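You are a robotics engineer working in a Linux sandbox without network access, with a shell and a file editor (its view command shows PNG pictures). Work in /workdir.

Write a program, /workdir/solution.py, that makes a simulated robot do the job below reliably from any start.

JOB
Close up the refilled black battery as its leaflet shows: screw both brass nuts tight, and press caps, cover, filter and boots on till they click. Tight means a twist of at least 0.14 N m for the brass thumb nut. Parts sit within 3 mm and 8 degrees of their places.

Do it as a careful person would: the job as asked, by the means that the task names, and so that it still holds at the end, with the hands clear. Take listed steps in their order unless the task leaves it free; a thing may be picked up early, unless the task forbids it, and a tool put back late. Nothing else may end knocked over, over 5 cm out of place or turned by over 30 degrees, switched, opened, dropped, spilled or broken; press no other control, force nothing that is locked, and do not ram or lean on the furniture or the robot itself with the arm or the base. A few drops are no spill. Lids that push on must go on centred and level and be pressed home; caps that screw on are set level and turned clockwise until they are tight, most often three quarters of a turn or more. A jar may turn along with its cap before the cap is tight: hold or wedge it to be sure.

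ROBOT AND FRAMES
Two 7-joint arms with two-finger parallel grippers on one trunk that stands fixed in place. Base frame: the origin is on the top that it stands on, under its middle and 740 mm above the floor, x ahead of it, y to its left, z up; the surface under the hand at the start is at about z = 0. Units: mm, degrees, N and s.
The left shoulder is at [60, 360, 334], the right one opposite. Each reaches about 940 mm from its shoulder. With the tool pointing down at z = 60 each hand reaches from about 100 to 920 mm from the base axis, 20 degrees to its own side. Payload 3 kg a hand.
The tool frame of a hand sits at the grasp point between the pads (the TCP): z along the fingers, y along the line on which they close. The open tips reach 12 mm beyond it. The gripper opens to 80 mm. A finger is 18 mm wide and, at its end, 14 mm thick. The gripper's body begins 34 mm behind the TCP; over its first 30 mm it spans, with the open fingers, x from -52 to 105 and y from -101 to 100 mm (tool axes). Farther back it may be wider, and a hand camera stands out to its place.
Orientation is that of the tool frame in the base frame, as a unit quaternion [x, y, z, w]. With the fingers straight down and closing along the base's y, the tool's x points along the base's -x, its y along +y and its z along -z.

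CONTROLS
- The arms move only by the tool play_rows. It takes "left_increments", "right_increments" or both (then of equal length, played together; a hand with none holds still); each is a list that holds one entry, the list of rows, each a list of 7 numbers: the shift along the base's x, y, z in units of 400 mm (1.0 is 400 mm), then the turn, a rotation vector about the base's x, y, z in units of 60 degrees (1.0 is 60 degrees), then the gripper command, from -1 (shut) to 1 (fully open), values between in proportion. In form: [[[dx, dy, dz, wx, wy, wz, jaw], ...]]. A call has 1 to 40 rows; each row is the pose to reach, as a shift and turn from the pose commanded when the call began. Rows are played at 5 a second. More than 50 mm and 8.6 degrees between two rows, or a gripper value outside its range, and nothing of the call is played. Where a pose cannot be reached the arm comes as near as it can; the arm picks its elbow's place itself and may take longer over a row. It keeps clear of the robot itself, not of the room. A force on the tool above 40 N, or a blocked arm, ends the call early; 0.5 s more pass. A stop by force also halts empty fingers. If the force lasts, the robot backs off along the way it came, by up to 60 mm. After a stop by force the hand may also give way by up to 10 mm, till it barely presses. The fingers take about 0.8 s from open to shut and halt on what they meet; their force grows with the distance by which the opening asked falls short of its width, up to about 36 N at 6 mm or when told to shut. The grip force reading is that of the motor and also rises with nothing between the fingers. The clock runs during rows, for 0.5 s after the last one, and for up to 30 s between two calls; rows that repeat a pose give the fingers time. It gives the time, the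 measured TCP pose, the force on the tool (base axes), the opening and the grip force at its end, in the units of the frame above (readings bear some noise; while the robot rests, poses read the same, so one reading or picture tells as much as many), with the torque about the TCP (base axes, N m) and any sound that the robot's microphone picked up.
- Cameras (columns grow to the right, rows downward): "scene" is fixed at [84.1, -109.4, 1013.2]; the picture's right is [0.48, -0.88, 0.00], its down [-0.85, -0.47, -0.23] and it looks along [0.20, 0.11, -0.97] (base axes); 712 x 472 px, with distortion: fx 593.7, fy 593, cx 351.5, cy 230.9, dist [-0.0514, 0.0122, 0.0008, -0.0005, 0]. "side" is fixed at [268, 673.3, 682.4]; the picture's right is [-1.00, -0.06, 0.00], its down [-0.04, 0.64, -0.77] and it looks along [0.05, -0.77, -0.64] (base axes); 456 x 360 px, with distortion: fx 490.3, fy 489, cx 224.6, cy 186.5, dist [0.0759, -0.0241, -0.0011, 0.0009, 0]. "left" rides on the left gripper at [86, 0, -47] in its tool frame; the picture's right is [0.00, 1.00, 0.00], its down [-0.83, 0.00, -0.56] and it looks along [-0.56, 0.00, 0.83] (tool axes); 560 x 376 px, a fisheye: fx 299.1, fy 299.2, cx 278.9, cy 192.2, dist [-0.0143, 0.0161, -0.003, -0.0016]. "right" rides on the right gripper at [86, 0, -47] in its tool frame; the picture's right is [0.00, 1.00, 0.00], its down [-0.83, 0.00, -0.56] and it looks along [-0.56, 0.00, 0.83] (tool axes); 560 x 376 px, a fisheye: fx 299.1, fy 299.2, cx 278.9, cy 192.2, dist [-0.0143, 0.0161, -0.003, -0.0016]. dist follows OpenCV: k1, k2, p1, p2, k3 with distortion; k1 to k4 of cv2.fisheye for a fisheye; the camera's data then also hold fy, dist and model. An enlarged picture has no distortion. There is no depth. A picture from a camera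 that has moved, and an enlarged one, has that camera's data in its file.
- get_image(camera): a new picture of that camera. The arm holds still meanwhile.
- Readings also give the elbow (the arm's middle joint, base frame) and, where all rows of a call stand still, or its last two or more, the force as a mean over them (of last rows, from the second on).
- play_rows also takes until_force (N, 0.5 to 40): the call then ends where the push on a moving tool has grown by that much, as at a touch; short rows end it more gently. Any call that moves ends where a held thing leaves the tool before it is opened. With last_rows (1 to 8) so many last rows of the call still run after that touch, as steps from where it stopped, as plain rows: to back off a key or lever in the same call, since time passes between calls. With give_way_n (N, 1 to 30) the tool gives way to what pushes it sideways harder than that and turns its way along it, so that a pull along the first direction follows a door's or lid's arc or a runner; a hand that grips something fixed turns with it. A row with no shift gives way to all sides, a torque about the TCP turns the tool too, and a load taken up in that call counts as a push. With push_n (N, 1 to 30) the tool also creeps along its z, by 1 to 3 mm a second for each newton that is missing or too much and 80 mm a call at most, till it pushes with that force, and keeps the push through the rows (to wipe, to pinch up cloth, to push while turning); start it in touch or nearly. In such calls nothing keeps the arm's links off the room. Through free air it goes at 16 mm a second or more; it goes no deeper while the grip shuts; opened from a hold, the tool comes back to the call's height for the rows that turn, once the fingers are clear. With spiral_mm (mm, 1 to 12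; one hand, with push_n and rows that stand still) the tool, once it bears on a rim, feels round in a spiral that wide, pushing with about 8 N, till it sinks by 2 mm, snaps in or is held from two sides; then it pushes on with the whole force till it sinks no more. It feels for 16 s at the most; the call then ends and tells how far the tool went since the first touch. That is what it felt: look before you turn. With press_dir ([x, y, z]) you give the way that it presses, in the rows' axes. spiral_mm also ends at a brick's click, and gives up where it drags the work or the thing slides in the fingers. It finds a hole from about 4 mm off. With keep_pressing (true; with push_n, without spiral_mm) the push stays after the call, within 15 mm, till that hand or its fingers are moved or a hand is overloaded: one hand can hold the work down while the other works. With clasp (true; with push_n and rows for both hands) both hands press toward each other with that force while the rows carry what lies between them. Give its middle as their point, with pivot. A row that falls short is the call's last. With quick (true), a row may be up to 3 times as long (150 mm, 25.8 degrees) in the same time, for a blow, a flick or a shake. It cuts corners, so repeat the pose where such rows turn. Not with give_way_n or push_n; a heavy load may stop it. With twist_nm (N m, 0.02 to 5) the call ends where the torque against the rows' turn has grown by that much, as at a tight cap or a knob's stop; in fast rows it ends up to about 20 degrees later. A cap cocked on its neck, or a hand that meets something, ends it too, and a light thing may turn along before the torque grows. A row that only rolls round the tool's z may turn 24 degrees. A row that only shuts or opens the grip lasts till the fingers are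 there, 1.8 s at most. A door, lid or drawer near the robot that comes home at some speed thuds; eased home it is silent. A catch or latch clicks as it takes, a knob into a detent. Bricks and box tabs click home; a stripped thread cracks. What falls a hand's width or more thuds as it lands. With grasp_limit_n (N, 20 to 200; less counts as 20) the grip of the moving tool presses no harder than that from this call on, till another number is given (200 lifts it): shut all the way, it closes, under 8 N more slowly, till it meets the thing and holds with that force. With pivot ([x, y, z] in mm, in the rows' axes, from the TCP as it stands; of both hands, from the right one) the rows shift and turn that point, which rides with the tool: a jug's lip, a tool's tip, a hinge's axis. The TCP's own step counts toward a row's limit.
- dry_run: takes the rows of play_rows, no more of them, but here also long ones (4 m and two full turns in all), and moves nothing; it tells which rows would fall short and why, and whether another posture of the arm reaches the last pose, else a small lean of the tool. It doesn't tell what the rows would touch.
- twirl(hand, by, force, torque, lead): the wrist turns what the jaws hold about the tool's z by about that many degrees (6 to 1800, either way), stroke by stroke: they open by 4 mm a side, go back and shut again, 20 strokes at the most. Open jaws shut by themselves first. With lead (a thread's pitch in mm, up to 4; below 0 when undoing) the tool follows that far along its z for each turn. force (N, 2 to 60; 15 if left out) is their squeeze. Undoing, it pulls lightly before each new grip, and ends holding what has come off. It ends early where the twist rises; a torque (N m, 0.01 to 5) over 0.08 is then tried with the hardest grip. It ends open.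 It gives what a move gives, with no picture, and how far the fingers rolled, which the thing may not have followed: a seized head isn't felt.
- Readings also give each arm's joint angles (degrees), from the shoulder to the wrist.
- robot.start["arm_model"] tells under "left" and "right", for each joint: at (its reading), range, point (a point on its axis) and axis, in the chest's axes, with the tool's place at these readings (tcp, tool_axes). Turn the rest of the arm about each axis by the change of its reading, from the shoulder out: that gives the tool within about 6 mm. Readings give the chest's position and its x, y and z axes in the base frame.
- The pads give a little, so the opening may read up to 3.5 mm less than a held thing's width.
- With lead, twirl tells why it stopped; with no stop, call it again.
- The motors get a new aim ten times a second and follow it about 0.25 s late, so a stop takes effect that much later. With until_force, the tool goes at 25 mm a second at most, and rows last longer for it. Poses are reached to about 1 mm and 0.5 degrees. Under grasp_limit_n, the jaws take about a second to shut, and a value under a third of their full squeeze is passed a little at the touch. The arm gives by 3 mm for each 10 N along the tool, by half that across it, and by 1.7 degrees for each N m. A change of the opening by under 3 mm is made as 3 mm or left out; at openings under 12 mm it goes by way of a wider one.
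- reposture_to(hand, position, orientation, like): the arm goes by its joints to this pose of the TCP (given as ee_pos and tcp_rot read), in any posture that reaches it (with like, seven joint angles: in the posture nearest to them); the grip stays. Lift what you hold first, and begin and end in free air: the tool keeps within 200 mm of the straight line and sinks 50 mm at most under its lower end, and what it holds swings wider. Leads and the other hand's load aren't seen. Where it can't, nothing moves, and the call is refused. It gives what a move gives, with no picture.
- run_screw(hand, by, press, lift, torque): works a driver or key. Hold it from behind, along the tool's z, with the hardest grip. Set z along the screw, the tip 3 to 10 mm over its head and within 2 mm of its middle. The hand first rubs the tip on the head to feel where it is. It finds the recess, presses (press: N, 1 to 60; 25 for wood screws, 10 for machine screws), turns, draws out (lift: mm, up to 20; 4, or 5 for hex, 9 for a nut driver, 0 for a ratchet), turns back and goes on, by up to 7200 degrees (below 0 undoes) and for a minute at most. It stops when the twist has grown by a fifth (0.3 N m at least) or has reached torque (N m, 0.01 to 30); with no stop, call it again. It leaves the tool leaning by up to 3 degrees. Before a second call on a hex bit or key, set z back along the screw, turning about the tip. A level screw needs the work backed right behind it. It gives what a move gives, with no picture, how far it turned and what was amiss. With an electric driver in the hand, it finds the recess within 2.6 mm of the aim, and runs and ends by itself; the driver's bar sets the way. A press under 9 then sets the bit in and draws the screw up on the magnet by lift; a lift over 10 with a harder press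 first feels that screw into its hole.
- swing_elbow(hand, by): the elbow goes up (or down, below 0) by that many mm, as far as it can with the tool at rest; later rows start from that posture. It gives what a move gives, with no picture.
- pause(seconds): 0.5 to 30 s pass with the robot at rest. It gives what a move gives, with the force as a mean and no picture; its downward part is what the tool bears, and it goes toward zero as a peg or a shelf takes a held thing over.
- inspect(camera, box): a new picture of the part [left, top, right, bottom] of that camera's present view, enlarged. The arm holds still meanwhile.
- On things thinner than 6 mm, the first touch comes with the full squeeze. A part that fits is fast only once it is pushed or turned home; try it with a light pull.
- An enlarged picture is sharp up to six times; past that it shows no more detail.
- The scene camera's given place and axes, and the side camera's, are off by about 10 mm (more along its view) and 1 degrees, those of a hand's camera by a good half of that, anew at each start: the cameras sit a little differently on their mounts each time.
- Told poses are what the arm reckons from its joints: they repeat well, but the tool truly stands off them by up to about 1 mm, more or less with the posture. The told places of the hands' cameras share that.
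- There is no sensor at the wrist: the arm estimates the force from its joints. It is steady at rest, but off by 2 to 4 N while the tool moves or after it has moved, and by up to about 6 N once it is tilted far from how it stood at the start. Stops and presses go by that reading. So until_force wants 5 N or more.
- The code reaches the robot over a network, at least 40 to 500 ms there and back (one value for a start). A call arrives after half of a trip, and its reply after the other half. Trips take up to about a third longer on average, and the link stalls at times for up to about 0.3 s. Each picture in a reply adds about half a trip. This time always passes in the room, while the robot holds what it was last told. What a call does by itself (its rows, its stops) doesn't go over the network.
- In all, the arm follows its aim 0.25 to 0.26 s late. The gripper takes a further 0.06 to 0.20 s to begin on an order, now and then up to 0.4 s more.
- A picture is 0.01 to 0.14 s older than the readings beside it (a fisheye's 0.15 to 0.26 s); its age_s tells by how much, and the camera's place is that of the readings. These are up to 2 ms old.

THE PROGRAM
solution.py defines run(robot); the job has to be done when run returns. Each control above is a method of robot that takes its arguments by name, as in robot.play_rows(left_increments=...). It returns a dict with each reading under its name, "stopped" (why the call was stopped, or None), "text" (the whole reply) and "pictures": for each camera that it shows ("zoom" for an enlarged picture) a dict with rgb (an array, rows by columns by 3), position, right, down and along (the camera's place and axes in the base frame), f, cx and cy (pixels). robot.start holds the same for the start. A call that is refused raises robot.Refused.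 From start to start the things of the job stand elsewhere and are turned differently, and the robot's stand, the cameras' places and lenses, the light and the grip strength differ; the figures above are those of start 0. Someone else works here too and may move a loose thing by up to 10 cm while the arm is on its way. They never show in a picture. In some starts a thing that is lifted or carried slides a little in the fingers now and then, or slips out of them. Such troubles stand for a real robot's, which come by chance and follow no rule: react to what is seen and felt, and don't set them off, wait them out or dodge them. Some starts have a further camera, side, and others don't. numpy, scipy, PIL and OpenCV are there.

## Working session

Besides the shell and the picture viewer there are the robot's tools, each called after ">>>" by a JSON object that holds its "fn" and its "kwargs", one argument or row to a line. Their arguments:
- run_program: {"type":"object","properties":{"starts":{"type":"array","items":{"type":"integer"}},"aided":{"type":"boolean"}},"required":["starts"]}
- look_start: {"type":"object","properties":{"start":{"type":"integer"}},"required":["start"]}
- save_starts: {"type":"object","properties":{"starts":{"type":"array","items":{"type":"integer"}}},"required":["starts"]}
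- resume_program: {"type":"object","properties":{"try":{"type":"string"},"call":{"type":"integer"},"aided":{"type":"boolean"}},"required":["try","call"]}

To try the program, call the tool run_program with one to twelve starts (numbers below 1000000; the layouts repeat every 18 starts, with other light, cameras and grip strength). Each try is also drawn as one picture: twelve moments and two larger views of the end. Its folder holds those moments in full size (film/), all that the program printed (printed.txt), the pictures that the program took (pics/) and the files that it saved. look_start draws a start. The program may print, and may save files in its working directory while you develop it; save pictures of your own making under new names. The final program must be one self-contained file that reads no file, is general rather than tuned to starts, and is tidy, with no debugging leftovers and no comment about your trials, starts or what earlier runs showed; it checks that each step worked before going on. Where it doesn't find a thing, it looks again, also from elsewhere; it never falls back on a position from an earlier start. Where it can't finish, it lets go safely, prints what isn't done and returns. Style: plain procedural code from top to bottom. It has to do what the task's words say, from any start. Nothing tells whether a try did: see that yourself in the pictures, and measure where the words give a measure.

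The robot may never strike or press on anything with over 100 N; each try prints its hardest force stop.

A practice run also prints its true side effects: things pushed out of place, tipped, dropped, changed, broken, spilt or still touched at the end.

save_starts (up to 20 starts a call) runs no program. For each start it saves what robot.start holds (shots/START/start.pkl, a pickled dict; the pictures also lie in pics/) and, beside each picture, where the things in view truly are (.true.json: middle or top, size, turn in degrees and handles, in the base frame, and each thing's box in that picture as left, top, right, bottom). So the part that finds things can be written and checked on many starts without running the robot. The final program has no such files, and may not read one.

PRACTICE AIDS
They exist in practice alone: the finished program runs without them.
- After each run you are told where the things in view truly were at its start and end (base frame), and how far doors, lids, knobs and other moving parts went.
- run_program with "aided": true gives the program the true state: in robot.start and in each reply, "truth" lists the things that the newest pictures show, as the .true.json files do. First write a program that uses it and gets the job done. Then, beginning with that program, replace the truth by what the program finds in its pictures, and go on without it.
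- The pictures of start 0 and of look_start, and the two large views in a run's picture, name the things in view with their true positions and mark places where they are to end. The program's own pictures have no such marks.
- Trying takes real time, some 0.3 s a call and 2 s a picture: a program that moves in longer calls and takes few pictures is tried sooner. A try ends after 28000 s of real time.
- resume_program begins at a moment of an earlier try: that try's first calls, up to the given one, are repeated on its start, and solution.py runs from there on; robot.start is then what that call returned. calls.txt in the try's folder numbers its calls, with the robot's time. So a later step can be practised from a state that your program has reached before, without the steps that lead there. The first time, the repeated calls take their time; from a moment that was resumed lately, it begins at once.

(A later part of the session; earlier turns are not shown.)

```bash
cd /workdir && cat src/50_look.py
```

```text
# ---------------------------------------------------------------- looking

def look(job, hand, box=None):
    """A picture from a hand's camera: all of its view, or the given box enlarged."""
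    if box is None:
        picture = command(job, "get_image", camera=hand)["pictures"][hand]
    else:
        picture = command(job, "inspect", camera=hand, box=[int(value) for value in box])["pictures"]["zoom"]
    return mounted(picture, job["mount"].get(hand, np.zeros(6)))


def look_at(job, hand, point, radius):
    """An enlarged picture of what lies within a radius of a point."""
    lens = from_tool(mounted(job["lens"][hand], job["mount"].get(hand, np.zeros(6))))
    position, rotation = tool_pose(job, hand)
    local = (np.asarray(point, float) - position) @ rotation
    size = np.array(lens["rgb"].shape[1::-1])
    half = min(lens["f"] * np.arctan2(radius, np.linalg.norm(local - lens["eye"])), 0.42 * size[1])
    middle = np.clip(project(lens, local), half, size - half)
    return look(job, hand, [*(middle - half), *(middle + half)])


def calibrate(job, hand):
    """Learn how the hand's camera sits on its mount."""
    set_jaw(job, hand, 80)
    position, rotation = tool_pose(job, hand)
    close_ups = [look_at(job, hand, position + rotation @ (4, 48 * side, 0), 28) for side in (-1, 1)]
    mount, score = fit_mount(look(job, hand), close_ups)
    if score > 0.7:
        job["mount"][hand] = mount


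def note_battery(job, view):
    """Update the battery's pose if this picture shows it."""
    known = [job["battery"]] if job["battery"] is not None else []
    for guess in itertools.chain(known, battery_guesses(view)):
        edges = open_battery_edges(view, guess, job["fitted"])
        pixels = project(view, on_battery(guess, edges[:, :3]))
        edges = edges[inside(view, pixels, 8) & ~sample(hand_shadow(job, view), pixels)]
        if len(edges) >= 50:
            pose, score = fit_battery(view, guess, edges)
            if score > 0.55 and abs(pose[2]) < 8:
                job["battery"] = pose
                return True
    return False


def hand_shadow(job, view):
    """The pixels that the fingers and what they hold may hide."""
    shadow = np.zeros(view["rgb"].shape[:2], np.uint8)
    if job["held"]:
        length, width, height = thing_block(job["held"])
        width = width or length
        part = box_points((-length - 3, length + 3), (-width - 1, width + 1), (-height, 1), 200) + job["held"]["foot"]
        for points in (part, finger_points(2 * width + 3)):
            cv2.fillConvexPoly(shadow, cv2.convexHull(project(from_tool(view), points).astype(np.int32)), 1)
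    return shadow > 0


def still_needed(job, kind):
    return sum(step[0] == kind for step in STEPS if step not in job["fitted"])


def missing_kinds(job, things):
    return [kind for kind in ROUND if sum(thing["kind"] == kind for thing in things) < still_needed(job, kind)]


def examine(job, hand, found, kinds):
    """Take a close look at a thing that has newly come to rest: which of these kinds is it, and how does it lie?"""
    poses = [pose for kind in kinds for pose in all_poses(kind, found["at"])]
    if not poses:
        return found
    view = look_at(job, hand, [*found["at"], 8], 45)
    before = [thing for thing in job["things"] if thing["kind"] in ROUND and apart(thing["at"], found["at"]) < 25]
    best = best_pose(view, poses, resting(before[0])[1] if before else UP)
    around = project(view, ring_edges(*best["at"], 6, ROUND[best["kind"]][0] + ROUND[best["kind"]][1] / 2, 24)[:, :3])
    free = sample(bench_mask(view), around).mean()
    return best if best["score"] > 0.5 and best["score"] + free / 2 > 0.95 else found


def find_strays(job, view):
    """Small things that touch larger ones in the picture: what is left of the patches when all known things are taken out."""
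    heights, (rows, columns) = padded(height_map(job), 3), np.nonzero(~bench_mask(view))
    mask = ~bench_mask(view)
    for z in range(0, 130, 5):
        mask[rows, columns] &= sample(heights, map_cells(on_level(view, np.stack([columns, rows], 1), z))) <= z
    mask = cv2.morphologyEx(mask.astype(np.uint8), cv2.MORPH_OPEN, disc(2.5 * view["f"] / view["eye"][2]))
    return [{"kind": None, "at": middle} for middle, _, _ in blobs(view, mask)]


def note_things(job, hand, view):
    """Update the list of loose things from a picture taken from above."""
    def gone(thing):
        pixels = project(view, ring_edges(*thing["at"], 6, 4.5, 8)[:, :3])
        return inside(view, pixels, 8).all() and sample(bench_mask(view), pixels).mean() > 0.7

    things = [thing for thing in job["things"] if not gone(thing)]
    for found in find_round_parts(view) + find_cover(view):
        same = [thing for thing in things if apart(thing["at"], found["at"]) < 12 or thing["kind"] == found["kind"] == "cover"]
        others = [thing for thing in things if not any(thing is other for other in same)]
        if job["middle"] is not None and found["kind"] != "cover":
            if any(thing["score"] > 0 and (thing["kind"] == found["kind"] or thing.get("lean"))
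                   and apart(thing["at"], found["at"]) < 5 for thing in same):
                continue
            others = [thing for thing in others if thing["score"] > 0 or apart(thing["at"], found["at"]) > 25]
            found = examine(job, hand, found, missing_kinds(job, others) or {found["kind"]} - {None})
        found["score"] -= 0.3 * apart(found["at"], view["eye"]) / view["eye"][2]
        if all(thing["round"] < job["round"] or thing["score"] < found["score"] for thing in same):
            things = others + [{**found, "round": job["round"]}]
    job["things"] = things
    for stray in find_strays(job, view) if job["middle"] is not None and missing_kinds(job, things) else ():
        found = examine(job, hand, stray, missing_kinds(job, things))
        if found["kind"] and all(apart(thing["at"], found["at"]) > 10 for thing in things):
            things.append({**found, "round": job["round"]})


def look_down(job, place, height=480.0, hands=tuple(HANDS), towards=None):
    """Look at the bench from above a place, straight down or towards another, and note what is there."""
    options = []
    for hand, swing, tilt in itertools.product(hands, (0, -40, 40, -80, 80), (34, 15, 50, 65)):
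        stance = np.array([0, 0, 0, 0.6 * bearing(hand, place) + swing, tilt], float)
        stance[:3] = [place[0], place[1], 0] - attitude(stance) @ (CAMERA + turn("y", -CAMERA_LEAN) @ (0, 0, height))
        stance[:3] = min(stance[0], 520), np.clip(stance[1], -560, 680), max(stance[2], UNSEEN + 50)
        options.append((strain(hand, stance) + abs(tilt - 34) / 6 + abs(swing) / 40, hand, [stance]))
    chosen = go_first_reachable(job, options, 8)
    if chosen:
        hand = chosen[1]
        if hand not in job["mount"]:
            calibrate(job, hand)
        if job["jaw"][hand] < 80 and not job["held"]:
            set_jaw(job, hand, 80)
        if hand in job["mount"]:
            view = look_at(job, hand, [*(place if towards is None else towards)[:2], 0], 0.4 * height)
            carve(job, look(job, hand))
            carve(job, view)
            note_battery(job, view)
            note_things(job, hand, view)


def look_again(job, place):
    job["round"] += 1
    look_down(job, place, 420)


def study(job, thing):
    """Look at a thing's surroundings from all sides, to learn how much room there is. Gives False if that was done before."""
    if any(apart(place, thing["at"]) < 60 for place in job["studied"]):
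        return False
    job["studied"].append(thing["at"])
    for offset in ((-210, 0), (-110, 0), (0, -130), (0, 0), (0, 130), (110, 0)):
        look_down(job, thing["at"] + offset, 400, towards=thing["at"])
    return True


def survey(job):
    """Look over the whole work place, each hand on its own side."""
    job["round"] += 1
    for hand in sorted(HANDS, key=lambda hand: hand not in job["out"]):
        for x, y in ((280, 290), (440, 300), (440, 70), (270, 60), (115, -125)):
            look_down(job, (x, y * HANDS[hand]), hands=[hand])


def loose(job, kind):
    """The parts of a kind that lie among this job's things, or have rolled to where the bench was bare before."""
    middle = job["middle"]
    ours = [thing for thing in job["things"] if thing["kind"] == kind
            and (apart(thing["at"], middle) < 470 or ("lean" in thing and not sample(fixed_heights(job), map_cells(thing["at"]))))]
    return sorted(ours, key=lambda thing: apart(thing["at"], middle))[:still_needed(job, kind)]


def search(job, found):
    """Look from one place after another until found() holds: near the last trouble, then everywhere."""
    job["round"] += 1
    places = lattice((110, 280, 440), (-480, -300, -100, 100, 300, 520))
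    start = job["middle"] if job["lost near"] is None else job["lost near"]
    for place in [start] + sorted(places, key=lambda place: apart(place, start)):
        if found():
            break
        look_down(job, place)
    return found()
```

```bash
cd /workdir && cat src/60_pick.py
```

```text
# ---------------------------------------------------------------- picking up and putting down

# How far above a part's foot the finger tips take it.
TIP_LEVEL = {"cap": 2.8, "filter": 10.0, "spacer": 2.0, "nut": 2.5, "black boot": 14.0, "red boot": 14.0, "cover": 6.0}
SOFT_GRIP = {"cap": 12.3, "black boot": 22.0, "red boot": 22.0}  # openings that leave rubber parts round
TILTS = (0, 10, -10, 20, -18, -26, 30, 40, 48, 54)
ASIDES = (0, -0.5, 0.5, -1, 1)  # as shares of what the jaws can span
SHIFT = 45.0  # how far the battery may be pushed
TIPPING = (-26, 50)  # a fallen part is taken at the first tilt and let go at the second


def open_width(kind):
    return 2 * (COVER[1] if kind == "cover" else ROUND[kind][0]) + 9


def below_tcp(tilt):
    """How far the finger tips' lowest corner is below the TCP."""
    return TIP * np.cos(np.radians(tilt)) + 8 * abs(np.sin(np.radians(tilt)))


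def lowest_level(tilt):
    """The level of the TCP at which the hand's body nearly touches the bench."""
    return 3.0 - np.min(BODY @ attitude([0, 0, 0, 0, tilt])[2])


def grip_stance(hand, thing, at, heading, tilt):
    """The stance in which the pads close on a thing at this place. A lying part is taken toward its top."""
    kind, lean = thing["kind"], thing.get("lean", 0)
    z = (TIP_LEVEL[kind] if lean == 0 else min(TIP_LEVEL[kind] / 2, 4) + 0.7) + below_tcp(tilt)
    ahead = np.interp(abs(tilt), (0, 25, 48, 54), (0, 1.0, 3.0, 4.5)) * np.sign(tilt)
    if lean == 90 and tips_up(thing, heading, tilt):
        ahead = ROUND[kind][1] / 2 - TIP_LEVEL[kind] - 9.0
    x, y, _ = [at[0], at[1], 0] + turn("z", heading) @ (ahead, 0, 0)
    return np.array([x, y, max(z + thing.get("level", 0), lowest_level(tilt)), wrist_heading(hand, at, heading), tilt])


def upright_tilt(thing, heading, tilt):
    """The tilt of the hand at which a thing gripped like this would be upright."""
    lean = thing.get("lean", 0)
    return tilt + (-lean if lean == 90 and abs(wrap(heading - thing["heading"])) > 90 else lean)


def by_its_ends(thing, heading):
    return thing.get("lean") == 90 and abs(wrap(heading - thing["heading"], 180)) > 45


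def tips_up(thing, heading, tilt):
    """Whether a fallen part, gripped like this, comes a quarter turn nearer to upright as the hand tilts over."""
    return tilt == TIPPING[0] and upright_tilt(thing, heading, tilt) > TIPPING[1] and not by_its_ends(thing, heading)


def grip_options(thing, maps, hands, tilts, asides=(0,)):
    """Ways to take a thing: cost, hand, the stances above it and at it, and the thing.

    A hand that stands aside opens wider, and one finger draws the thing to the middle as it closes.
    """
    if thing["kind"] == "cover":
        along = turn("z", thing["heading"])[:2, 0]
        holds = [(thing["at"] + shift * along, thing["heading"] + half, abs(shift) / 8)
                 for shift in range(-36, 37, 9) for half in (0, 180)]
    elif thing.get("lean") == 90:
        holds = [(thing["at"], thing["heading"] + quarter + skew, abs(skew) / 3)
                 for quarter in (0, 90, 180, 270) for skew in (0, -10, 10, -20, 20)]
    else:
        holds = [(thing["at"], heading, 0) for heading in range(0, 360, 6)]
    options = []
    for aside in np.array(asides) * (80 - open_width(thing["kind"])) / 2:
        fingers = finger_points(open_width(thing["kind"]) + 2 * abs(aside))
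        if aside:
            fingers = np.vstack([fingers, finger_points(open_width(thing["kind"]))])
        for hand, tilt, (at, heading, cost) in itertools.product(hands, tilts, holds):
            stance = grip_stance(hand, thing, at + aside * turn("z", heading)[:2, 1], heading, tilt)
            cost += strain(hand, stance) + abs(tilt) / 8 + abs(aside) / 8
            if cost < 30:
                cost += crowding(maps, hand, stance, fingers) - 15 * tips_up(thing, heading, tilt)
                options.append((cost, hand, [raised(stance, 70), stance], thing))
    return [option for option in options if np.isfinite(option[0])]


def forget(job, thing):
    job["things"] = [other for other in job["things"] if other is not thing]


def sight(job, hand, thing, disturbed=False):
    """A thing's place, measured afresh from close by. One that has been disturbed may rest otherwise than it seemed."""
    kind, middle = thing["kind"], [*thing["at"], thing_block(thing)[2] / 2]
    if kind == "cover":
        seen = fit_cover(look_at(job, hand, middle, 110), thing["at"], thing["heading"])
    else:
        poses = all_poses(kind, thing["at"], thing["heading"]) if disturbed else [thing]
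        seen = best_pose(look_at(job, hand, middle, 42), poses, resting(thing)[1])
    if seen["score"] < 0.4:
        forget(job, thing)
        job["lost near"] = thing["at"]
        raise Setback(f"the {kind} is no longer where it was seen")
    if kind != "cover" and resting(seen)[1] @ resting(thing)[1] < 0.8:
        thing.update(seen)
        raise Setback(f"the {kind} rests otherwise than it seemed from afar")
    return seen


def lower(job, hand, stance):
    """Go down to a stance, ready to stop at a touch; the last bit takes out what the arm is off by."""
    for aim, step in ((raised(stance, 9), 5.0), (stance, 3.0)):
        if follow(job, hand, [aim], step, until_force=9) and stance_of(job, hand)[2] > stance[2] + 2.5:
            job["lost near"] = stance[:2]
            raise Setback("the hand met something on its way down")


def measure_hold(job):
    """See that the part is upright in the fingers, and how far it has slid in them."""
    held = job["held"]
    hand, kind = held["hand"], held["kind"]
    length, width, height = thing_block(held)
    position, rotation = tool_pose(job, hand)
    upright = attitude([0, 0, 0, 0, held["tilt"]]).T
    view = from_tool(look_at(job, hand, position + rotation @ held["foot"] + height / 2 * UP, length + 17))
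    if kind == "cover":
        edges = cover_edges(view, held["foot"], upright)
    else:
        edges = part_edges(view, kind, held["foot"], upright[:, 2])
        if kind in SOFT_GRIP:
            edges[:, [1, 4]] *= min(1, (job["now"][hand + "_grip_width"] + 0.3) / (2 * length))
    shift, score = max((fit_along(view, edges, upright.T[1:], (1.0, span)) for span in (1.0, 3.5, 7.0)),
                       key=lambda fit: fit[1] - 0.03 * np.linalg.norm(fit[0]))
    if score < 0.4:
        raise Setback(f"the {kind} sits askew in the fingers")
    held["foot"] = held["foot"] + shift * [1, 0, 1]


def pick_up(job, option):
    """From the stance above a thing: look, go down, grip it and lift it."""
    _, hand, (above, stance, *_), thing = option
    kind, before, heading = thing["kind"], thing["at"], thing.get("heading", 0)
    set_jaw(job, hand, 80 if kind == "cover" else open_width(kind))
    if kind != "cover" and stance_of(job, hand)[2] > above[2] + 15:
        lower(job, hand, above)
    heights = padded(height_map(job, [thing]), 5)
    if in_sight(heights, stance_of(job, hand), [*before, thing.get("level", 0) + 4]):
        thing.update(sight(job, hand, thing, "lean" in thing))
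    turned = thing.get("heading", 0) - heading
    stance = np.array([*(thing["at"] + turn("z", turned)[:2, :2] @ (stance[:2] - before)), *(stance[2:] + [0, turned, 0])])
    opening = min(80, open_width(kind) + 2 * abs((stance[:2] - thing["at"]) @ attitude(stance)[:2, 1]))
    if abs(opening - job["jaw"][hand]) > 3:
        set_jaw(job, hand, opening)
    lower(job, hand, stance)
    visible = kind != "cover" and stance[4] >= 0 and in_sight(heights, stance, [*thing["at"], 4])
    if visible and apart(sight(job, hand, thing)["at"], thing["at"]) > 4:
        job["lost near"] = thing["at"]
        raise Setback(f"the {kind} has moved")
    position, rotation = tool_pose(job, hand)
    width = set_jaw(job, hand, 0 if by_its_ends(thing, stance[3]) else SOFT_GRIP.get(kind, 0))
    forget(job, thing)
    if not 3 < width < open_width(kind) - 5 or job["now"][hand + "_grip_force"] < 0.4:
        set_jaw(job, hand, open_width(kind))
        job["lost near"] = thing["at"]
        raise Setback(f"the fingers did not close on the {kind}")
    foot = [*thing["at"], 0] if kind == "cover" else resting(thing)[0]
    job["held"] = {"hand": hand, "kind": kind, "foot": (foot - position) @ rotation * [1, 0, 1],
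                   "tilt": upright_tilt(thing, *stance[3:]), "release": TIPPING[1] if tips_up(thing, *stance[3:]) else stance[4],
                   "across": by_its_ends(thing, stance[3])}
    follow(job, hand, [raised(stance, 12), raised(stance, 40)], 15.0)


def holding_stance(held, foot, heading):
    """The stance for letting go of the held part with its foot at a point."""
    stance = np.array([0, 0, 0, heading, held["release"]], float)
    stance[:3] = foot - attitude(stance) @ held["foot"]
    return stance


def let_go(job, opening=None):
    held, job["held"] = job["held"], None
    set_jaw(job, held["hand"], opening or open_width(held["kind"]), grasp_limit_n=200)


def free_spots(job, hand, heights, keep_clear):
    """Spots on the bench with room around them, near the hand and within easy reach, each with its cost."""
    spots = lattice(range(160, 461, 15), job["middle"][1] + np.arange(-270, 271, 15))
    free, roomy = (sample(ndimage.distance_transform_edt(heights <= low) * CELL, map_cells(spots)) for low in (0, 35))
    here, takers = stance_of(job, hand), fitters(job)
    costs = [apart(spot, here) / 100 + max(0, 55 - gap) / 4 + max(0, 120 - room) / 12
             + min(strain(other, np.array([*spot, 20, bearing(other, spot), 0])) for other in takers)
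             + strain(hand, np.array([*spot, 20, bearing(hand, spot), 0])) / 2
             + (max(0, 160 - apart(spot, keep_clear)) / 5 if keep_clear is not None else 0)
             if gap > 28 else np.inf for spot, gap, room in zip(spots, free, roomy)]
    return [(spots[index], costs[index]) for index in np.argsort(costs)[:80:2]]


def put_down(job, keep_clear=None):
    """Leave the held part on a free spot, from which it can be taken straight from above or tipped up further."""
    held = job["held"]
    hand, kind, lean = held["hand"], held["kind"], held["tilt"] - held["release"]
    length, width, height = thing_block(held)
    level = length * abs(np.sin(np.radians(lean))) + max(0, -height * np.cos(np.radians(lean)))
    heights = height_map(job)
    maps, fingers, here = padded_maps(heights), finger_points(open_width(kind)), stance_of(job, hand)
    options = []
    for (spot, cost), heading in itertools.product(free_spots(job, hand, heights, keep_clear), range(0, 360, 15)):
        stance = holding_stance(held, [*spot, level], wrist_heading(hand, spot, heading))
        stance[2] = max(stance[2], below_tcp(stance[4]) + 1.5, lowest_level(stance[4]))
        thing = {"kind": kind, "at": spot, "lean": abs(90 * round(lean / 90)), "score": 0.0,
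                 "heading": heading + 180 * (lean < -45) + 90 * held["across"], "round": job["round"]}
        cost += strain(hand, stance) + 2 * crowding(maps, hand, stance, fingers) + abs(stance[3] - here[3]) / 90
        if np.isfinite(cost) and not maps[5][footprint(spot, heading, length, width)].any():
            if thing["lean"] == 90:
                cost += min((option[0] for option in grip_options(thing, maps, HANDS, TIPPING[:1])), default=30)
            options.append((cost, hand, [raised(stance, 35), stance], thing))
    chosen = go_first_reachable(job, options, 40)
    if not chosen:
        raise Setback(f"there is no free spot for the {kind}")
    _, _, (above, stance), thing = chosen
    follow(job, hand, [raised(stance, 8)], 5.0, until_force=8)
    follow(job, hand, [stance], 0.8, until_force=6)
    let_go(job)
    stand(job, hand, 8)
    job["things"].append(thing)
    rise(job, hand, above[2] + 45)
    look_again(job, thing["at"])


def fitters(job):
    """The hands that can work on the battery with ease, or else the better one."""
    def worst(hand):
        corners = on_battery(job["battery"], lattice((-60, 60), (-19, 30), [105]))
        return max(strain(hand, np.array([*corner, bearing(hand, corner), 0])) for corner in corners)

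    return [hand for hand in HANDS if worst(hand) < 3] or [min(HANDS, key=worst)]


def slide_cover(job, cover):
    """Slide the cover, with the finger tips on its top, to where the hand has room to grip it."""
    heights = height_map(job, [cover])
    maps, fingers = padded_maps(heights), finger_points(40)
    outline = box_points((-COVER[0], COVER[0]), (-COVER[1], COVER[1]), (0.5, 1))
    moves = lattice(range(-160, 161, 20), range(-200, 201, 20), (0, -25, 25, -50, 50))
    options = []
    for move in sorted(moves, key=np.linalg.norm)[1:]:
        path = [*cover["at"], cover["heading"]] + move * np.linspace(0, 1, 12)[:, None]
        if any(overlap(maps[5], outline @ turn("z", heading).T + [x, y, 0]) > 0 for x, y, heading in path[:0:-1]):
            continue
        grips = grip_options({"kind": "cover", "at": path[-1, :2], "heading": path[-1, 2]}, maps, fitters(job), [0])
        for hand, quarter in itertools.product(HANDS, (-90, 90)) if grips else ():
            first = wrist_heading(hand, cover["at"], cover["heading"] + quarter)
            stances = [np.array([x, y, COVER[2] + TIP, first + heading - cover["heading"], 0]) for x, y, heading in path]
            cost = max(crowding(maps, hand, stance, fingers) + strain(hand, stance) for stance in stances)
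            cost += np.linalg.norm(move) / 40 + 2 * min(grip[0] for grip in grips)
            if np.isfinite(cost):
                options.append((cost, hand, [raised(stances[0], 70), stances[0], stances[-1]]))
        if len(options) > 60:
            break
    chosen = go_first_reachable(job, options)
    if not chosen:
        return False
    _, hand, (above, start, end) = chosen
    set_jaw(job, hand, 40)
    lower(job, hand, raised(start, 4))
    follow(job, hand, [raised(start, -4)], 0.5, until_force=5)
    levels = stance_of(job, hand)[2] - np.linspace(0.5, 3, 6)
    follow(job, hand, [at_level(start, level) for level in levels] + [at_level(end, levels[-1])], 8.0)
    rise(job, hand, above[2])
    look_again(job, end)
    return True


def ways_to_take(job, things, hands=tuple(HANDS), tilts=TILTS, limit=np.inf, asides=(0,)):
    options = [grip_options(thing, padded_maps(height_map(job, [thing])), hands, tilts, asides) for thing in things]
    return [option for option in itertools.chain(*options) if option[0] < limit]


def move_part(job, options, keep_clear=None):
    """Take a part in one of the given ways and leave it on a better spot. Gives False if none is in reach."""
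    chosen = go_first_reachable(job, options, 40)
    if chosen:
        pick_up(job, chosen)
        put_down(job, keep_clear)
    return bool(chosen)


def move_neighbour(job, thing):
    """Move a part away from the thing, if other parts are what keeps the hand from it."""
    neighbours = [other for other in job["things"] if other is not thing and other["kind"] and apart(other["at"], thing["at"]) < 150]
    if not ways_to_take({**job, "things": [thing]}, [thing]):
        return False
    options = [(cost + apart(other["at"], thing["at"]) / 8, hand, stances, other)
               for cost, hand, stances, other in ways_to_take(job, neighbours)]
    return move_part(job, options, thing["at"])


def push_battery(job, moved):
    """Push the battery to a pose beside its own, with the finger tips low on a wall so that it does not tip."""
    pose, fingers, maps = job["battery"], finger_points(44), padded_maps(height_map(job))
    way = unit((moved - pose)[:3])
    wall = on_battery(pose, -way @ turn("z", pose[3]) * CASE)
    options = []
    for hand, tilt, level in itertools.product(HANDS, (30, 40, 20), (30, 40, 50)):
        heading = wrist_heading(hand, wall, np.degrees(np.arctan2(-way[1], -way[0])))
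        touch = holding_stance({"foot": (9, 0, TIP), "release": tilt}, wall + level * UP, heading)
        start, end = touch - [*(8 * way), 0, 0], touch + [*(moved - pose), 0]
        cost = strain(hand, start) + crowding(maps, hand, start, fingers) + crowding(maps, hand, touch, fingers[:0]) + level / 4
        options.append((cost, hand, [raised(start, 70), start, end]))
    chosen = go_first_reachable(job, options)
    if chosen:
        _, hand, (above, start, end) = chosen
        set_jaw(job, hand, 44)
        lower(job, hand, start)
        job.update({"shifted": True, "battery": moved, "lost near": moved[:2]})
        follow(job, hand, [end, end - [*(12 * way), 0, 0]], 2.0)
        rise(job, hand, above[2])
        look_again(job, moved)
    return bool(chosen)


def shift_battery(job, thing):
    """Once in the job, the battery may go a little aside to let a hand get at a part. Parts in its way are moved first."""
    pose, fixtures, plans = job["battery"], height_map({**job, "battery": None}, job["things"]), []
    parts = [other for other in job["things"] if other["kind"] and apart(other["at"], pose) < 220]
    for quarter in () if job["shifted"] else (0, 90, 180, 270):
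        moved = pose + [*(SHIFT * turn("z", pose[3] + quarter)[:, 0]), 0]
        ground = footprint(moved, pose[3], CASE[0] + 6, CASE[1] + 6)
        after = {**job, "battery": moved}
        if not fixtures[footprint(moved, pose[3], *HALO)].any() and ways_to_take(after, [thing], asides=ASIDES):
            under = [footprint(part["at"], part.get("heading", 0), *thing_block(part)[:2])[ground].any() for part in parts]
            cost = sum(5 if hit else min((option[0] for option in ways_to_take(after, [part])), default=40)
                       for part, hit in zip(parts, under))
            plans.append((cost, moved, list(itertools.compress(parts, under))))
    return any(move_part(job, ways_to_take(job, in_the_way), moved) if in_the_way else push_battery(job, moved)
               for _, moved, in_the_way in sorted(plans, key=lambda plan: plan[0]))


def fetch(job, kind, hands, tilt):
    """End up holding a part upright, in one of the hands at this tilt. Fallen parts and those in tight spots are moved first."""
    for _ in range(9):
        things = search(job, lambda: loose(job, kind))
        if not things:
            raise Setback(f"no {kind} is to be seen")
        upright = [thing for thing in things if not thing.get("lean")]
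        chosen = go_first_reachable(job, ways_to_take(job, upright, hands, [tilt], 14))
        if chosen:
            return pick_up(job, chosen)
        if not (move_part(job, ways_to_take(job, things, limit=11)) or study(job, things[0])
                or (kind == "cover" and slide_cover(job, things[0]))
                or move_part(job, ways_to_take(job, things, asides=ASIDES))
                or move_neighbour(job, things[0]) or shift_battery(job, things[0])):
            forget(job, things[0])
            break
    raise Setback(f"no hand can get at the {kind}")
```

```bash
cd /workdir && cat src/70_fit.py src/80_run.py
```

```text
# ---------------------------------------------------------------- fitting a part

# A part is going on once it is this deep past the level at which it enters, and on once it is this near to home.
ENTERED = {"cap": 2.0, "cover": -1.0, "filter": 0.9, "spacer": 2.0, "nut": 2.0, "black boot": 2.0, "red boot": 2.0}
SHORT_OF_HOME = {"cap": 4.5, "cover": 4.0, "filter": 6.5, "spacer": 6.0, "nut": 9.5, "black boot": 4.5, "red boot": 4.5}
NUDGES = ((0, 0), (0, 0), (1.3, 0), (-1.3, 0), (0, 1.1), (0, -1.1), (2.6, 0), (-2.6, 0))
PRESSES = (30, 34)  # N, at first and if that gives no click
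NUT_TURNS = 6.6  # the thread takes six
NUT_TWIST = 0.28  # N m, with room for what the arm's reckoning is off by


def seat_point(job, step, level):
    return on_battery(job["battery"], (*step[1], level))


def foot_level(job):
    """The height of the held part's foot in the battery's frame."""
    position, rotation = tool_pose(job, job["held"]["hand"])
    return (position + rotation @ job["held"]["foot"])[2] - job["battery"][2]


def seat_options(job, step, held):
    """Ways to hold a part on its place, at headings that leave the fingers room: cost, hand, the stances above and at it."""
    kind, _, home, mouth = step
    hand, maps = held["hand"], padded_maps(height_map(job))
    seat = seat_point(job, step, home + 1.5)
    fingers = np.zeros((0, 3)) if kind in ("cap", "cover") else finger_points(open_width(kind))
    options = []
    for turned in (0, 180) if kind == "cover" else range(0, 360, 10):
        stance = holding_stance(held, seat, wrist_heading(hand, seat, job["battery"][3] + turned))
        cost = strain(hand, stance) + apart(stance[:3] + attitude(stance) @ CAMERA, job["battery"]) / 80
        if kind == "cap":
            cost += abs(wrap(turned, 180)) / 5 if abs(wrap(turned, 180)) <= 20 else np.inf
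        cost += 0.2 * crowding(maps, hand, raised(stance, 2), fingers)
        options.append((cost, hand, [raised(stance, max(mouth + 35, 140) - home), stance]))
    return options


def seat_grips(job, step):
    """The hands that can best bring a part to this step's place, and their tilt: none, unless an arm's foot is in the way."""
    costs = {}
    for hand, tilt in itertools.product(HANDS, (0, -20, 36)):
        stance = grip_stance(hand, {"kind": step[0]}, (0, 0), 0, tilt)
        options = seat_options(job, step, {"hand": hand, "foot": -stance[:3] @ attitude(stance), "release": tilt})
        costs[hand, tilt] = (min(50, *(option[0] for option in options)) + abs(tilt) / 4
                             + 3 * (hand not in fitters(job)) + 20 * job["unfit"].count((hand, tilt)))
    best = min(costs, key=costs.get)
    return [hand for hand in HANDS if costs[hand, best[1]] < costs[best] + 3], best[1]


def go_over_seat(job, step, held):
    heading = stance_of(job, held["hand"])[3]
    if not go_first_reachable(job, [(cost + abs(stances[0][3] - heading) / 180, hand, stances)
                                    for cost, hand, stances in seat_options(job, step, held)]):
        job["unfit"].append((held["hand"], held["release"]))
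        raise Setback(f"the {step[0]}'s place is out of this hand's reach")


def sight_battery(job, hand, step):
    """Measure the battery's pose from close by. Gives False if it had to be sought from afar."""
    if step[0] == "cover":
        aside = turn("z", job["battery"][3]) @ (0, -45, 15)
        follow(job, hand, way_to(job, hand, stance_of(job, hand) + [*aside, 0, 0]))
    if note_battery(job, look_at(job, hand, on_battery(job["battery"], (step[1][0] / 2, step[1][1] / 2, 90)), 100)):
        return True
    last, job["battery"] = job["battery"], None
    job["lost near"] = last[:2]
    rise(job, hand, UNSEEN)
    if not search(job, lambda: job["battery"] is not None):
        job["battery"] = last
        raise Setback("the battery is not to be seen")
    return False


def bring_in(job, step, nudge):
    """Lower the held part onto its place, with the aim nudged along the tool's x and y. Gives True if it went on."""
    held, (kind, _, home, mouth) = job["held"], step
    hand = held["hand"]
    go_over_seat(job, step, held)
    before = job["battery"]
    if not sight_battery(job, hand, step) or apart(before, job["battery"]) > 10:
        return False
    heading = stance_of(job, hand)[3]
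    if kind == "cover":
        heading += wrap(job["battery"][3] - heading, 180)

    def aim(level):
        stance = holding_stance(held, seat_point(job, step, level) + turn("z", heading) @ (*nudge, 0), heading)
        return [at_level(stance, max(stance[2], job["battery"][2] + RIBS + 1.3 + below_tcp(stance[4])))]

    clear = 100 if kind == "cover" else mouth + 3
    follow(job, hand, aim(foot_level(job)))
    follow(job, hand, aim(clear + 14), 5.0, until_force=9)
    measure_hold(job)
    follow(job, hand, aim(clear + 9) + aim(clear), 3.0, until_force=9)
    follow(job, hand, aim(max(mouth - 5, home)), 1.2, until_force=13)
    if foot_level(job) < mouth - ENTERED[kind]:
        follow(job, hand, aim(home), 2.0, until_force=12 if kind == "filter" else 7)
        if foot_level(job) < home + SHORT_OF_HOME[kind]:
            return True
    follow(job, hand, aim(clear + 14), 6.0)
    return False


def press(job, hand, travel, force=PRESSES[0]):
    """From a touch, push down slowly with up to this force, on a part that has this far to go."""
    here = stance_of(job, hand)
    follow(job, hand, [np.r_[job["aim"][hand][:2], here[2] - travel - force / 3, here[3:]]], 0.7,
           until_force=force - np.clip(job["now"][hand + "_ft_force"][2], 1, 20))


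def press_on_top(job, hand, step, along, force):
    """Press on a part that sits on its place, with the tips of the shut fingers."""
    top = seat_point(job, step, step[2] + thing_block({"kind": step[0]})[2]) + turn("z", job["battery"][3]) @ (along, 0, 0)
    tilt = job["set on"]["release"]
    stance = holding_stance({"foot": (-8 * np.sign(tilt), 0, TIP), "release": tilt}, top, stance_of(job, hand)[3])
    rise(job, hand, stance[2] + 25)
    set_jaw(job, hand, 0)
    follow(job, hand, [raised(stance, 25), raised(stance, SHORT_OF_HOME[step[0]] + 1)], 4.0, until_force=9)
    follow(job, hand, [stance], 0.5, until_force=6)
    press(job, hand, stance_of(job, hand)[2] - stance[2], force)
    rise(job, hand, stance[2] + 25)


def free_turn(job, hand, stance, way):
    """How far the hand can turn one way about its upright axis."""
    maps, fingers = padded_maps(fixed_heights(job) * ~job["explained"]), finger_points(open_width("nut"))
    joint = job["now"][hand + "_joint angles"][6]
    turns = list(itertools.takewhile(
        lambda angle: -195 < joint + HANDS[hand] * angle < 105 and crowding(maps, hand, stance + [0, 0, 0, angle, 0], fingers) < 5,
        way * np.arange(10, 241, 10)))
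    while turns and not in_reach(job, hand, [stance + [0, 0, 0, angle, 0] for angle in turns]):
        turns = turns[:-2]
    return turns[-1] if turns else 0


def roll(job, hand, angle, sink, step, **options):
    """Turn the hand about its upright axis, and lower it meanwhile. Gives True if the twist asked for stopped it."""
    count = int(np.ceil(abs(angle) / step)) + 1
    rows = [[0, 0, -sink * share / 400, 0, 0, angle * share / 60, job["jaw"][hand] / 40 - 1]
            for share in np.minimum(np.arange(1, count + 2) / count, 1).tolist()]
    stopped = play(job, hand, rows, **options)["stopped"]
    if stopped and "limit" in stopped:
        raise Setback(stopped)
    return bool(stopped and options)


def stroke(job, hand, start, angle, squeeze, **options):
    """Grip the nut, turn it clockwise and let go."""
    roll(job, hand, start[3] - stance_of(job, hand)[3], job["aim"][hand][2] - start[2], 22)
    if np.linalg.norm(stance_of(job, hand) - start) > 1.2:
        follow(job, hand, [start])
    gripped = set_jaw(job, hand, 0, grasp_limit_n=squeeze) > 15
    stopped = gripped and roll(job, hand, -angle, angle / 240, angle / 14, **options)
    set_jaw(job, hand, open_width("nut"), grasp_limit_n=200)
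    if not gripped:
        raise Setback("the fingers did not close on the nut")
    return stopped


def screw_tight(job, hand, step, turns):
    """Run the nut down with a light grip, then turn on with the hardest till the fingers slip, and try the twist."""
    centre = np.r_[seat_point(job, step, step[2] + 3.0 + TIP), stance_of(job, hand)[3], 0]
    follow(job, hand, [at_level(centre, stance_of(job, hand)[2]), centre], 2.0, until_force=9)
    back, forth = free_turn(job, hand, centre, 1), free_turn(job, hand, centre, -1)
    angle = min(back - forth, 240)
    if angle < 40:
        raise Setback("the hand has no room to turn the nut")
    start = centre + [0, 0, 0, np.clip(angle / 2, angle + forth, back), 0]
    for _ in range(int(np.ceil(turns * 360 / angle))):
        stroke(job, hand, start, angle, 20)
    start = centre + [0, 0, 0, np.clip(20, 40 + forth, back), 0]
    for _ in range(3):
        stroke(job, hand, start, 30, 200)
    if not any(stroke(job, hand, start, 40, 200, twist_nm=NUT_TWIST) for _ in range(5)):
        raise Setback("the nut is not tight")


def seen_above_home(job, hand, step):
    """See that the part is on its place, if need be from other sides. Gives its height above home."""
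    kind, _, home, _ = step
    length, _, height = thing_block({"kind": kind})
    rise(job, hand, home + height + 45)
    for swing in (0, 20, -40):
        if swing:
            follow(job, hand, way_to(job, hand, stance_of(job, hand) + [0, 0, 12, swing, 0]))
            note_battery(job, look_at(job, hand, on_battery(job["battery"], (0, 0, 90)), 110))
        foot = seat_point(job, step, home)
        view = look_at(job, hand, foot + height / 2 * UP, length + 25)
        edges = cover_edges(view, foot, turn("z", job["battery"][3])) if kind == "cover" else part_edges(view, kind, foot)
        shift, score = fit_along(view, edges, np.array([tool_pose(job, hand)[1][:, 1], UP]), (2.0, 9.0))
        if score > 0.45 and shift[2] > -3:
            return shift[2]
    job["set on"], job["lost near"] = None, foot[:2]
    raise Setback(f"the {kind} is not on its place")


def set_on(job, step):
    """Fetch the step's part and leave it on its place. The cover and the boots are pressed as they are held."""
    kind = step[0]
    fetch(job, kind, *seat_grips(job, step))
    if not any(bring_in(job, step, nudge) for nudge in NUDGES):
        raise Setback(f"the {kind} does not go onto its place")
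    job["set on"] = held = job["held"]
    if kind in ("cover", "black boot", "red boot"):
        set_jaw(job, held["hand"], 0, grasp_limit_n=20 if kind == "cover" else 200)  # a light grip softens the snap
        press(job, held["hand"], 1.5)
    let_go(job, 47.5 if kind == "cover" else None)


def fit_part(job, step, clicks):
    """Set the part on, unless it is there already, and make it fast: so many clicks must have been heard by then."""
    kind, turns = step[0], NUT_TURNS
    if job["set on"]:
        hand = job["set on"]["hand"]
        go_over_seat(job, step, job["set on"])
        if not sight_battery(job, hand, step):
            go_over_seat(job, step, job["set on"])
        set_jaw(job, hand, open_width(kind))
        turns = seen_above_home(job, hand, step) + 1
    else:
        set_on(job, step)
        hand = job["set on"]["hand"]
    if kind == "nut":
        screw_tight(job, hand, step, turns)
    for force, along in itertools.product(PRESSES, (0, -45, 45) if kind == "cover" else [0]):
        if job["clicks"] < clicks:
            press_on_top(job, hand, step, along, force)
    if job["clicks"] < clicks:
        raise Setback(f"the {kind} has not clicked")
    if kind in BORE and seen_above_home(job, hand, step) > (2.5 if kind == "nut" else SHORT_OF_HOME[kind]):
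        raise Setback(f"the {kind} is not down")
    rise(job, hand, 150)


# ---------------------------------------------------------------- the job

def new_job(robot):
    xs, ys = (corner + 1 + 2 * CELL * np.arange(cells // 2) for corner, cells in zip(MAP_CORNER, MAP_CELLS))
    ground = lattice(xs, ys, [0])
    job = {"robot": robot, "now": dict(robot.start), "clicks": 0, "jaw": {hand: 80.0 for hand in HANDS},
           "out": set(HANDS), "held": None, "set on": None, "mount": {}, "battery": None, "things": [], "fitted": [],
           "round": 0, "studied": [], "shifted": False, "chosen": [], "doubted": [], "unfit": [],
           "middle": None, "lost near": None, "ground": ground, "paper": np.zeros(len(ground)),
           "unseen": lattice(xs, ys, np.arange(2, UNSEEN, 10), [0]).astype(np.int16),
           "fixed": None, "explained": footprint((-120, 0), 0, 120, 800)}
    for x, y, length, width, _ in ROBOT:
        job["explained"] |= footprint((x, y), 0, length + 28, width and width + 28)
    job["aim"] = {hand: tool_pose(job, hand)[0] for hand in HANDS}
    job["lens"] = {hand: look(job, hand) for hand in HANDS}
    return job


def recover(job):
    """After a setback: free the hand, and look at where it happened."""
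    for hand in job["out"]:
        if job["held"] and job["held"] is job["set on"]:
            let_go(job)
        rise(job, hand, 170)
    if job["held"]:
        put_down(job)
    if job["lost near"] is not None:
        look_again(job, job["lost near"])


def do_step(job, step):
    clicks = job["clicks"] + (step[0] not in BORE)
    for attempt in range(9):
        try:
            if attempt:
                recover(job)
            fit_part(job, step, clicks)
        except (Setback, job["robot"].Refused) as setback:
            print(f"{step[0]}: {setback}")
            job["doubted"] += job["chosen"]
            continue
        job["fitted"].append(step)
        job.update({"set on": None, "lost near": None, "doubted": [], "unfit": []})
        return True
    return False


def withdraw(job):
    """Put down what is still held, and take the hands away."""
    for _ in range(3):
        try:
            if job["held"]:
                recover(job)
            for hand in list(job["out"]):
                park(job, hand)
            return
        except (Setback, job["robot"].Refused) as setback:
            print(f"withdrawing: {setback}")


def get_bearings(job):
    """Find the battery and the middle of its parts."""
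    for _ in range(3):
        try:
            for hand in job["out"]:
                rise(job, hand, 400)
            survey(job)
            parts = [thing["at"] for thing in job["things"] if thing["kind"]]
            if parts:
                job["middle"] = np.median(parts, 0)
                return search(job, lambda: job["battery"] is not None)
        except (Setback, job["robot"].Refused) as setback:
            print(f"looking round: {setback}")
    return False


def run(robot):
    job = new_job(robot)
    if get_bearings(job):
        for step in STEPS:
            if not do_step(job, step):
                break
    withdraw(job)
    missing = [step[0] for step in STEPS if step not in job["fitted"]]
    print("Not done: " + ", ".join(missing) if missing else "The battery is closed up.")
```

```bash
cd /workdir && sh build.sh && cat dev/t3.py dev/t8.py dev/jm.py dev/hooks.py dev/ed.py tr.sh f.sh; cat runs/027_start42/printed.txt | head -30
```

```text
from jm import *
ims=[]
for a in sys.argv[1:]:
    run,kind=a.split(':'); job=loadjob(run); T=loose(job,kind)
    print(run,[(t['kind'],t['at'].round().tolist(),t.get('lean'),round(t.get('heading',0))) for t in T],fitters(job))
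    t=T[0]; o=sorted(ways_to_take(job,[t]),key=lambda o:o[0]); print(len(o),[(round(c,1),h[0],s[1][3:].round().tolist()) for c,h,s,_ in o[:8]])
    H=height_map(job,[t]); c=map_cells(t['at']).astype(int); r=130
    H=np.pad(H,r)[c[1]:c[1]+2*r,c[0]:c[0]+2*r]
    im=cv2.applyColorMap(np.clip(H*1.2,0,255).astype(np.uint8),cv2.COLORMAP_TURBO)[...,::-1].copy(); cv2.circle(im,(r,r),4,(255,255,255),1)
    ims.append(np.ascontiguousarray(im[::-1,::-1]))
mont('/workdir/pics/m.png',ims,len(ims),1.0)
from jm import *
job=loadjob('024_start31')
job['things']=[x for x in job['things'] if x['kind']]
job['things'].append({'kind':'filter','at':np.array([373.,-255]),'score':1,'round':0})
P=job['battery'].copy(); job['fixed']=None
for d in((0,0),(0,42),(-42,0)):
    job['battery']=np.r_[on_battery(P,(*d,0)),P[3]]; print(d)
    for t in job['things']:
        if t['kind'] in('filter','nut') or t['kind']=='spacer' and t['at'][1]<0:
            t0=time.time()
            o=sorted(ways_to_take(job,[t],asides=ASIDES),key=lambda o:o[0]); print('   ',t['kind'],t['at'].round(),len(o),[(round(c),h[0],*s[1][3:].round().astype(int).tolist(),round(apart(s[1],t['at']))) for c,h,s,_ in o[:5]],round(time.time()-t0))
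from rv import *
def loadjob(run):
    job=pickle.load(open(glob.glob(f'/workdir/runs/{run}')[0]+'/job.pkl','rb')); return job
def drawmap(H,pts=None,c=None,r=200):
    im=cv2.applyColorMap(np.clip(H*.9,0,255).astype(np.uint8),cv2.COLORMAP_TURBO)[:,:,::-1].copy(); im[H==0]=255
    if pts is not None:
        for u,w in map_cells(pts).round().astype(int): im[w,u]=0
    if c is not None:
        u,w=map_cells(c).astype(int); k=r//2; im=im[max(0,w-k):w+k,max(0,u-k):u+k]
        return cv2.resize(im[::-1,::-1],(560,560),interpolation=cv2.INTER_NEAREST)
    return im[::-1,::-1][60:-50,110:-90]

# ---- development hooks
import pickle as _pk, sys as _sys, time as _time
np.set_printoptions(suppress=True,precision=2,linewidth=200,legacy='1.25')
_F=[None]; _V=[]; _N=[0]
def _log(*a):
    if _F[0] is None: _F[0]=open('trace.txt','w')
    print(*a,file=_F[0],flush=True)
def _who(n=3):
    f=_sys._getframe(2); out=[]
    while f and len(out)<n:
        if f.f_code.co_name not in('command','play','stand','look','look_at','w','_call','follow','<lambda>','<listcomp>','go_first_reachable','set_jaw','rise','fit_part','do_step','run','<module>','<genexpr>','_run_code','_run_module_as_main'): out.append(f.f_code.co_name)
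        f=f.f_back
    return '<'.join(out[:2])
class _R:
    def __init__(s,r): s._r=r; s.start=r.start; s.Refused=r.Refused
    def __getattr__(s,n):
        def _call(**k):
            try: r=getattr(s._r,n)(**k)
            except s.Refused as e: _log('REFUSED',n,_who(),e); raise
            _N[0]+=1
            h=k.get('hand') or ('left' if 'left_increments' in k else 'right')
            ex=' | '.join(l[:200] for l in r['text'].split('\n') if not l.startswith(('left_','right_','chest','t:','left joints','right joints','stops so')))
            ex=ex.replace('the force on the tool changed by as much as was asked','TOUCH').replace("; the commanded pose now lies on the row's line, as far along as the tool got",'')
            if n=='dry_run':
                if 'every row' not in ex: _log(_N[0],'  dry',h[0],ex[28:])
            elif h+'_ee_pos' not in r:
                if 'heard' in ex: _log(_N[0],n,ex)
            else:
                o={a:b for a,b in k.items() if a in('push_n','spiral_mm','twist_nm','by')}
                _log(_N[0],r['t'],_who(),'' if n=='play_rows' else n,h[0],r[h+'_ee_pos'],'F',r[h+'_ft_force'],'Tz',r[h+'_ft_torque'][2],'w',r[h+'_grip_width'],r[h+'_grip_force'],o or '',ex)
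            if 'truth' in r and n in('inspect','get_image'): s.truth=r['truth']
            return r
        return _call
def _wrap(name,after):
    f=globals()[name]
    def w(*a,**k):
        r=f(*a,**k)
        try: after(r,*a)
        except Exception as e: _log('hook',name,e)
        return r
    globals()[name]=w
def _keep(r,job,hand,*a):
    _V.append({**{k:v for k,v in r.items() if k!='rgb'},'png':cv2.imencode('.png',r['rgb'])[1],'n':_N[0],'tool':tool_pose(job,hand),'who':_who(),'hand':hand,'held':job['held'] and dict(job['held']),'battery':job['battery'],'fitted':list(job['fitted']),'truth':job['robot'].__dict__.get('truth'),'width':job['now'][hand+'_grip_width'],'things':[dict(t) for t in job['things']]})
_wrap('look',_keep)
_wrap('fit_mount',lambda r,*a:_log('  mount',r[0].round(2),round(r[1],2)))
_wrap('fit_battery',lambda r,*a:_log('  battery',r[0].round(2),round(r[1],2),len(a[2])))
_wrap('sight',lambda r,j,h,t,*a:_log('  sight',t['kind'],r['at'].round(1),round(r['score'],2)))
_wrap('go_first_reachable',lambda r,j,*a:_log('  chose',r and (round(r[0],1),r[1],r[2][-1].round(0).tolist(),[round(x) for x in j['now'][r[1]+'_joint angles']])))
_wrap('survey',lambda r,j:_log('  things',[(t['kind'],*t['at'].round().tolist()) for t in j['things']]))
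_wrap('do_step',lambda r,j,s:_log('== STEP',s[0],r,j['clicks']))
_wrap('fit_along',lambda r,*a:_who().split('<')[0] in('measure_hold','seen_above_home') and _log('  ',_who(),r[0].round(1),round(r[1],2)))
_run=run; _J=[]
_wrap('new_job',lambda r,*a:_J.append(r))
_print=print
def print(*a,**k):
    _print(*a,**k)
    if 'file' not in k: _log('!!',*a)
def run(robot):
    try: _run(_R(robot))
    except Exception as e:
        import traceback; _log(traceback.format_exc()); print('CRASH',repr(e)[:150])
    finally:
        _pk.dump(_V,open('views.pkl','wb'))
        if _J: _pk.dump({k:v for k,v in _J[0].items() if k not in('robot','ground')},open('job.pkl','wb'))
        _log('cpu',_time.process_time())
import re,glob
def _find(name):
    for p in sorted(glob.glob('/workdir/src/*.py')):
        s=open(p).read(); m=re.search(r'^def %s\(.*?(?=^\S|\Z)'%name,s,re.S|re.M)
        if m:
            m=re.compile(r'def %s\(.*?\n(?=\n*[^\s)]|\n*\Z)'%name,re.S).match(s,m.start()); return p,s,m
    raise KeyError(name)
def setdef(name,text):
    p,s,m=_find(name); end=m.end()
    if not text.strip():
        open(p,'w').write(s[:m.start()].rstrip('\n')+'\n'+s[end:] if s[end:].strip()=='' else s[:m.start()]+s[end:].lstrip('\n')); return
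    open(p,'w').write(s[:m.start()]+text.strip('\n')+'\n'+s[end:])
def rep(a,b):
    hits=[p for p in sorted(glob.glob('/workdir/src/*.py')) for _ in range(open(p).read().count(a))]
    assert len(hits)==1,(len(hits),a)
    s=open(hits[0]).read(); open(hits[0],'w').write(s.replace(a,b))
if __name__=='__main__':
    import sys
    for n in sys.argv[1:]: print(_find(n)[2].group(0))
#!/bin/sh
# tr.sh run from to
awk -v a=${2:-0} -v b=${3:-99999} '{if ($1 ~ /^[0-9]+$/) n=$1; if (n>=a && n<=b) print}' runs/$1*/trace.txt | sed -e 's/ (the readings are from after the stop); the commanded pose is now the measured one//' -e 's/ (right hand)//;s/ (left hand)//;s/the force on the tool passed its limit at 40 N/LIMIT/;s/stopped in row/row/;s/<_run_module_as_main//;s/, /,/g' | cut -c1-${4:-170}
#!/bin/bash
# f.sh run pattern before after width
n=$(grep -n -m1 -E "$2" runs/$1/trace.txt | cut -d: -f1); echo "=== $1"; sed -n "$((n-$3)),$((n+$4))p" runs/$1/trace.txt | sed -e 's/ (the readings are from after the stop)//;s/; the commanded pose is now the measured one//' -e 's/ (right hand)//;s/ (left hand)//;s/, /,/g' -e 's/Tz [-0-9.]* //' -e 's/the arm would //;s/another posture of the arm reaches the last pose/OTHERPOSTURE/;s/no clear posture reaches the last pose from here/NOPOSTURE/;s/row [0-9,]* (row/(row/;s/the force on the tool passed its limit at/LIMIT/;s/<set_on//;s/<fetch//' | cut -c1-${5:-150}
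cap: the cap slipped out of the fingers
cap: no hand can get at the cap
cap: no hand can get at the cap
cap: no hand can get at the cap
cap: no hand can get at the cap
cap: no hand can get at the cap
cap: no hand can get at the cap
cap: no hand can get at the cap
cap: no hand can get at the cap
Not done: cap, cover, filter, spacer, spacer, nut, nut, black boot, red boot
```

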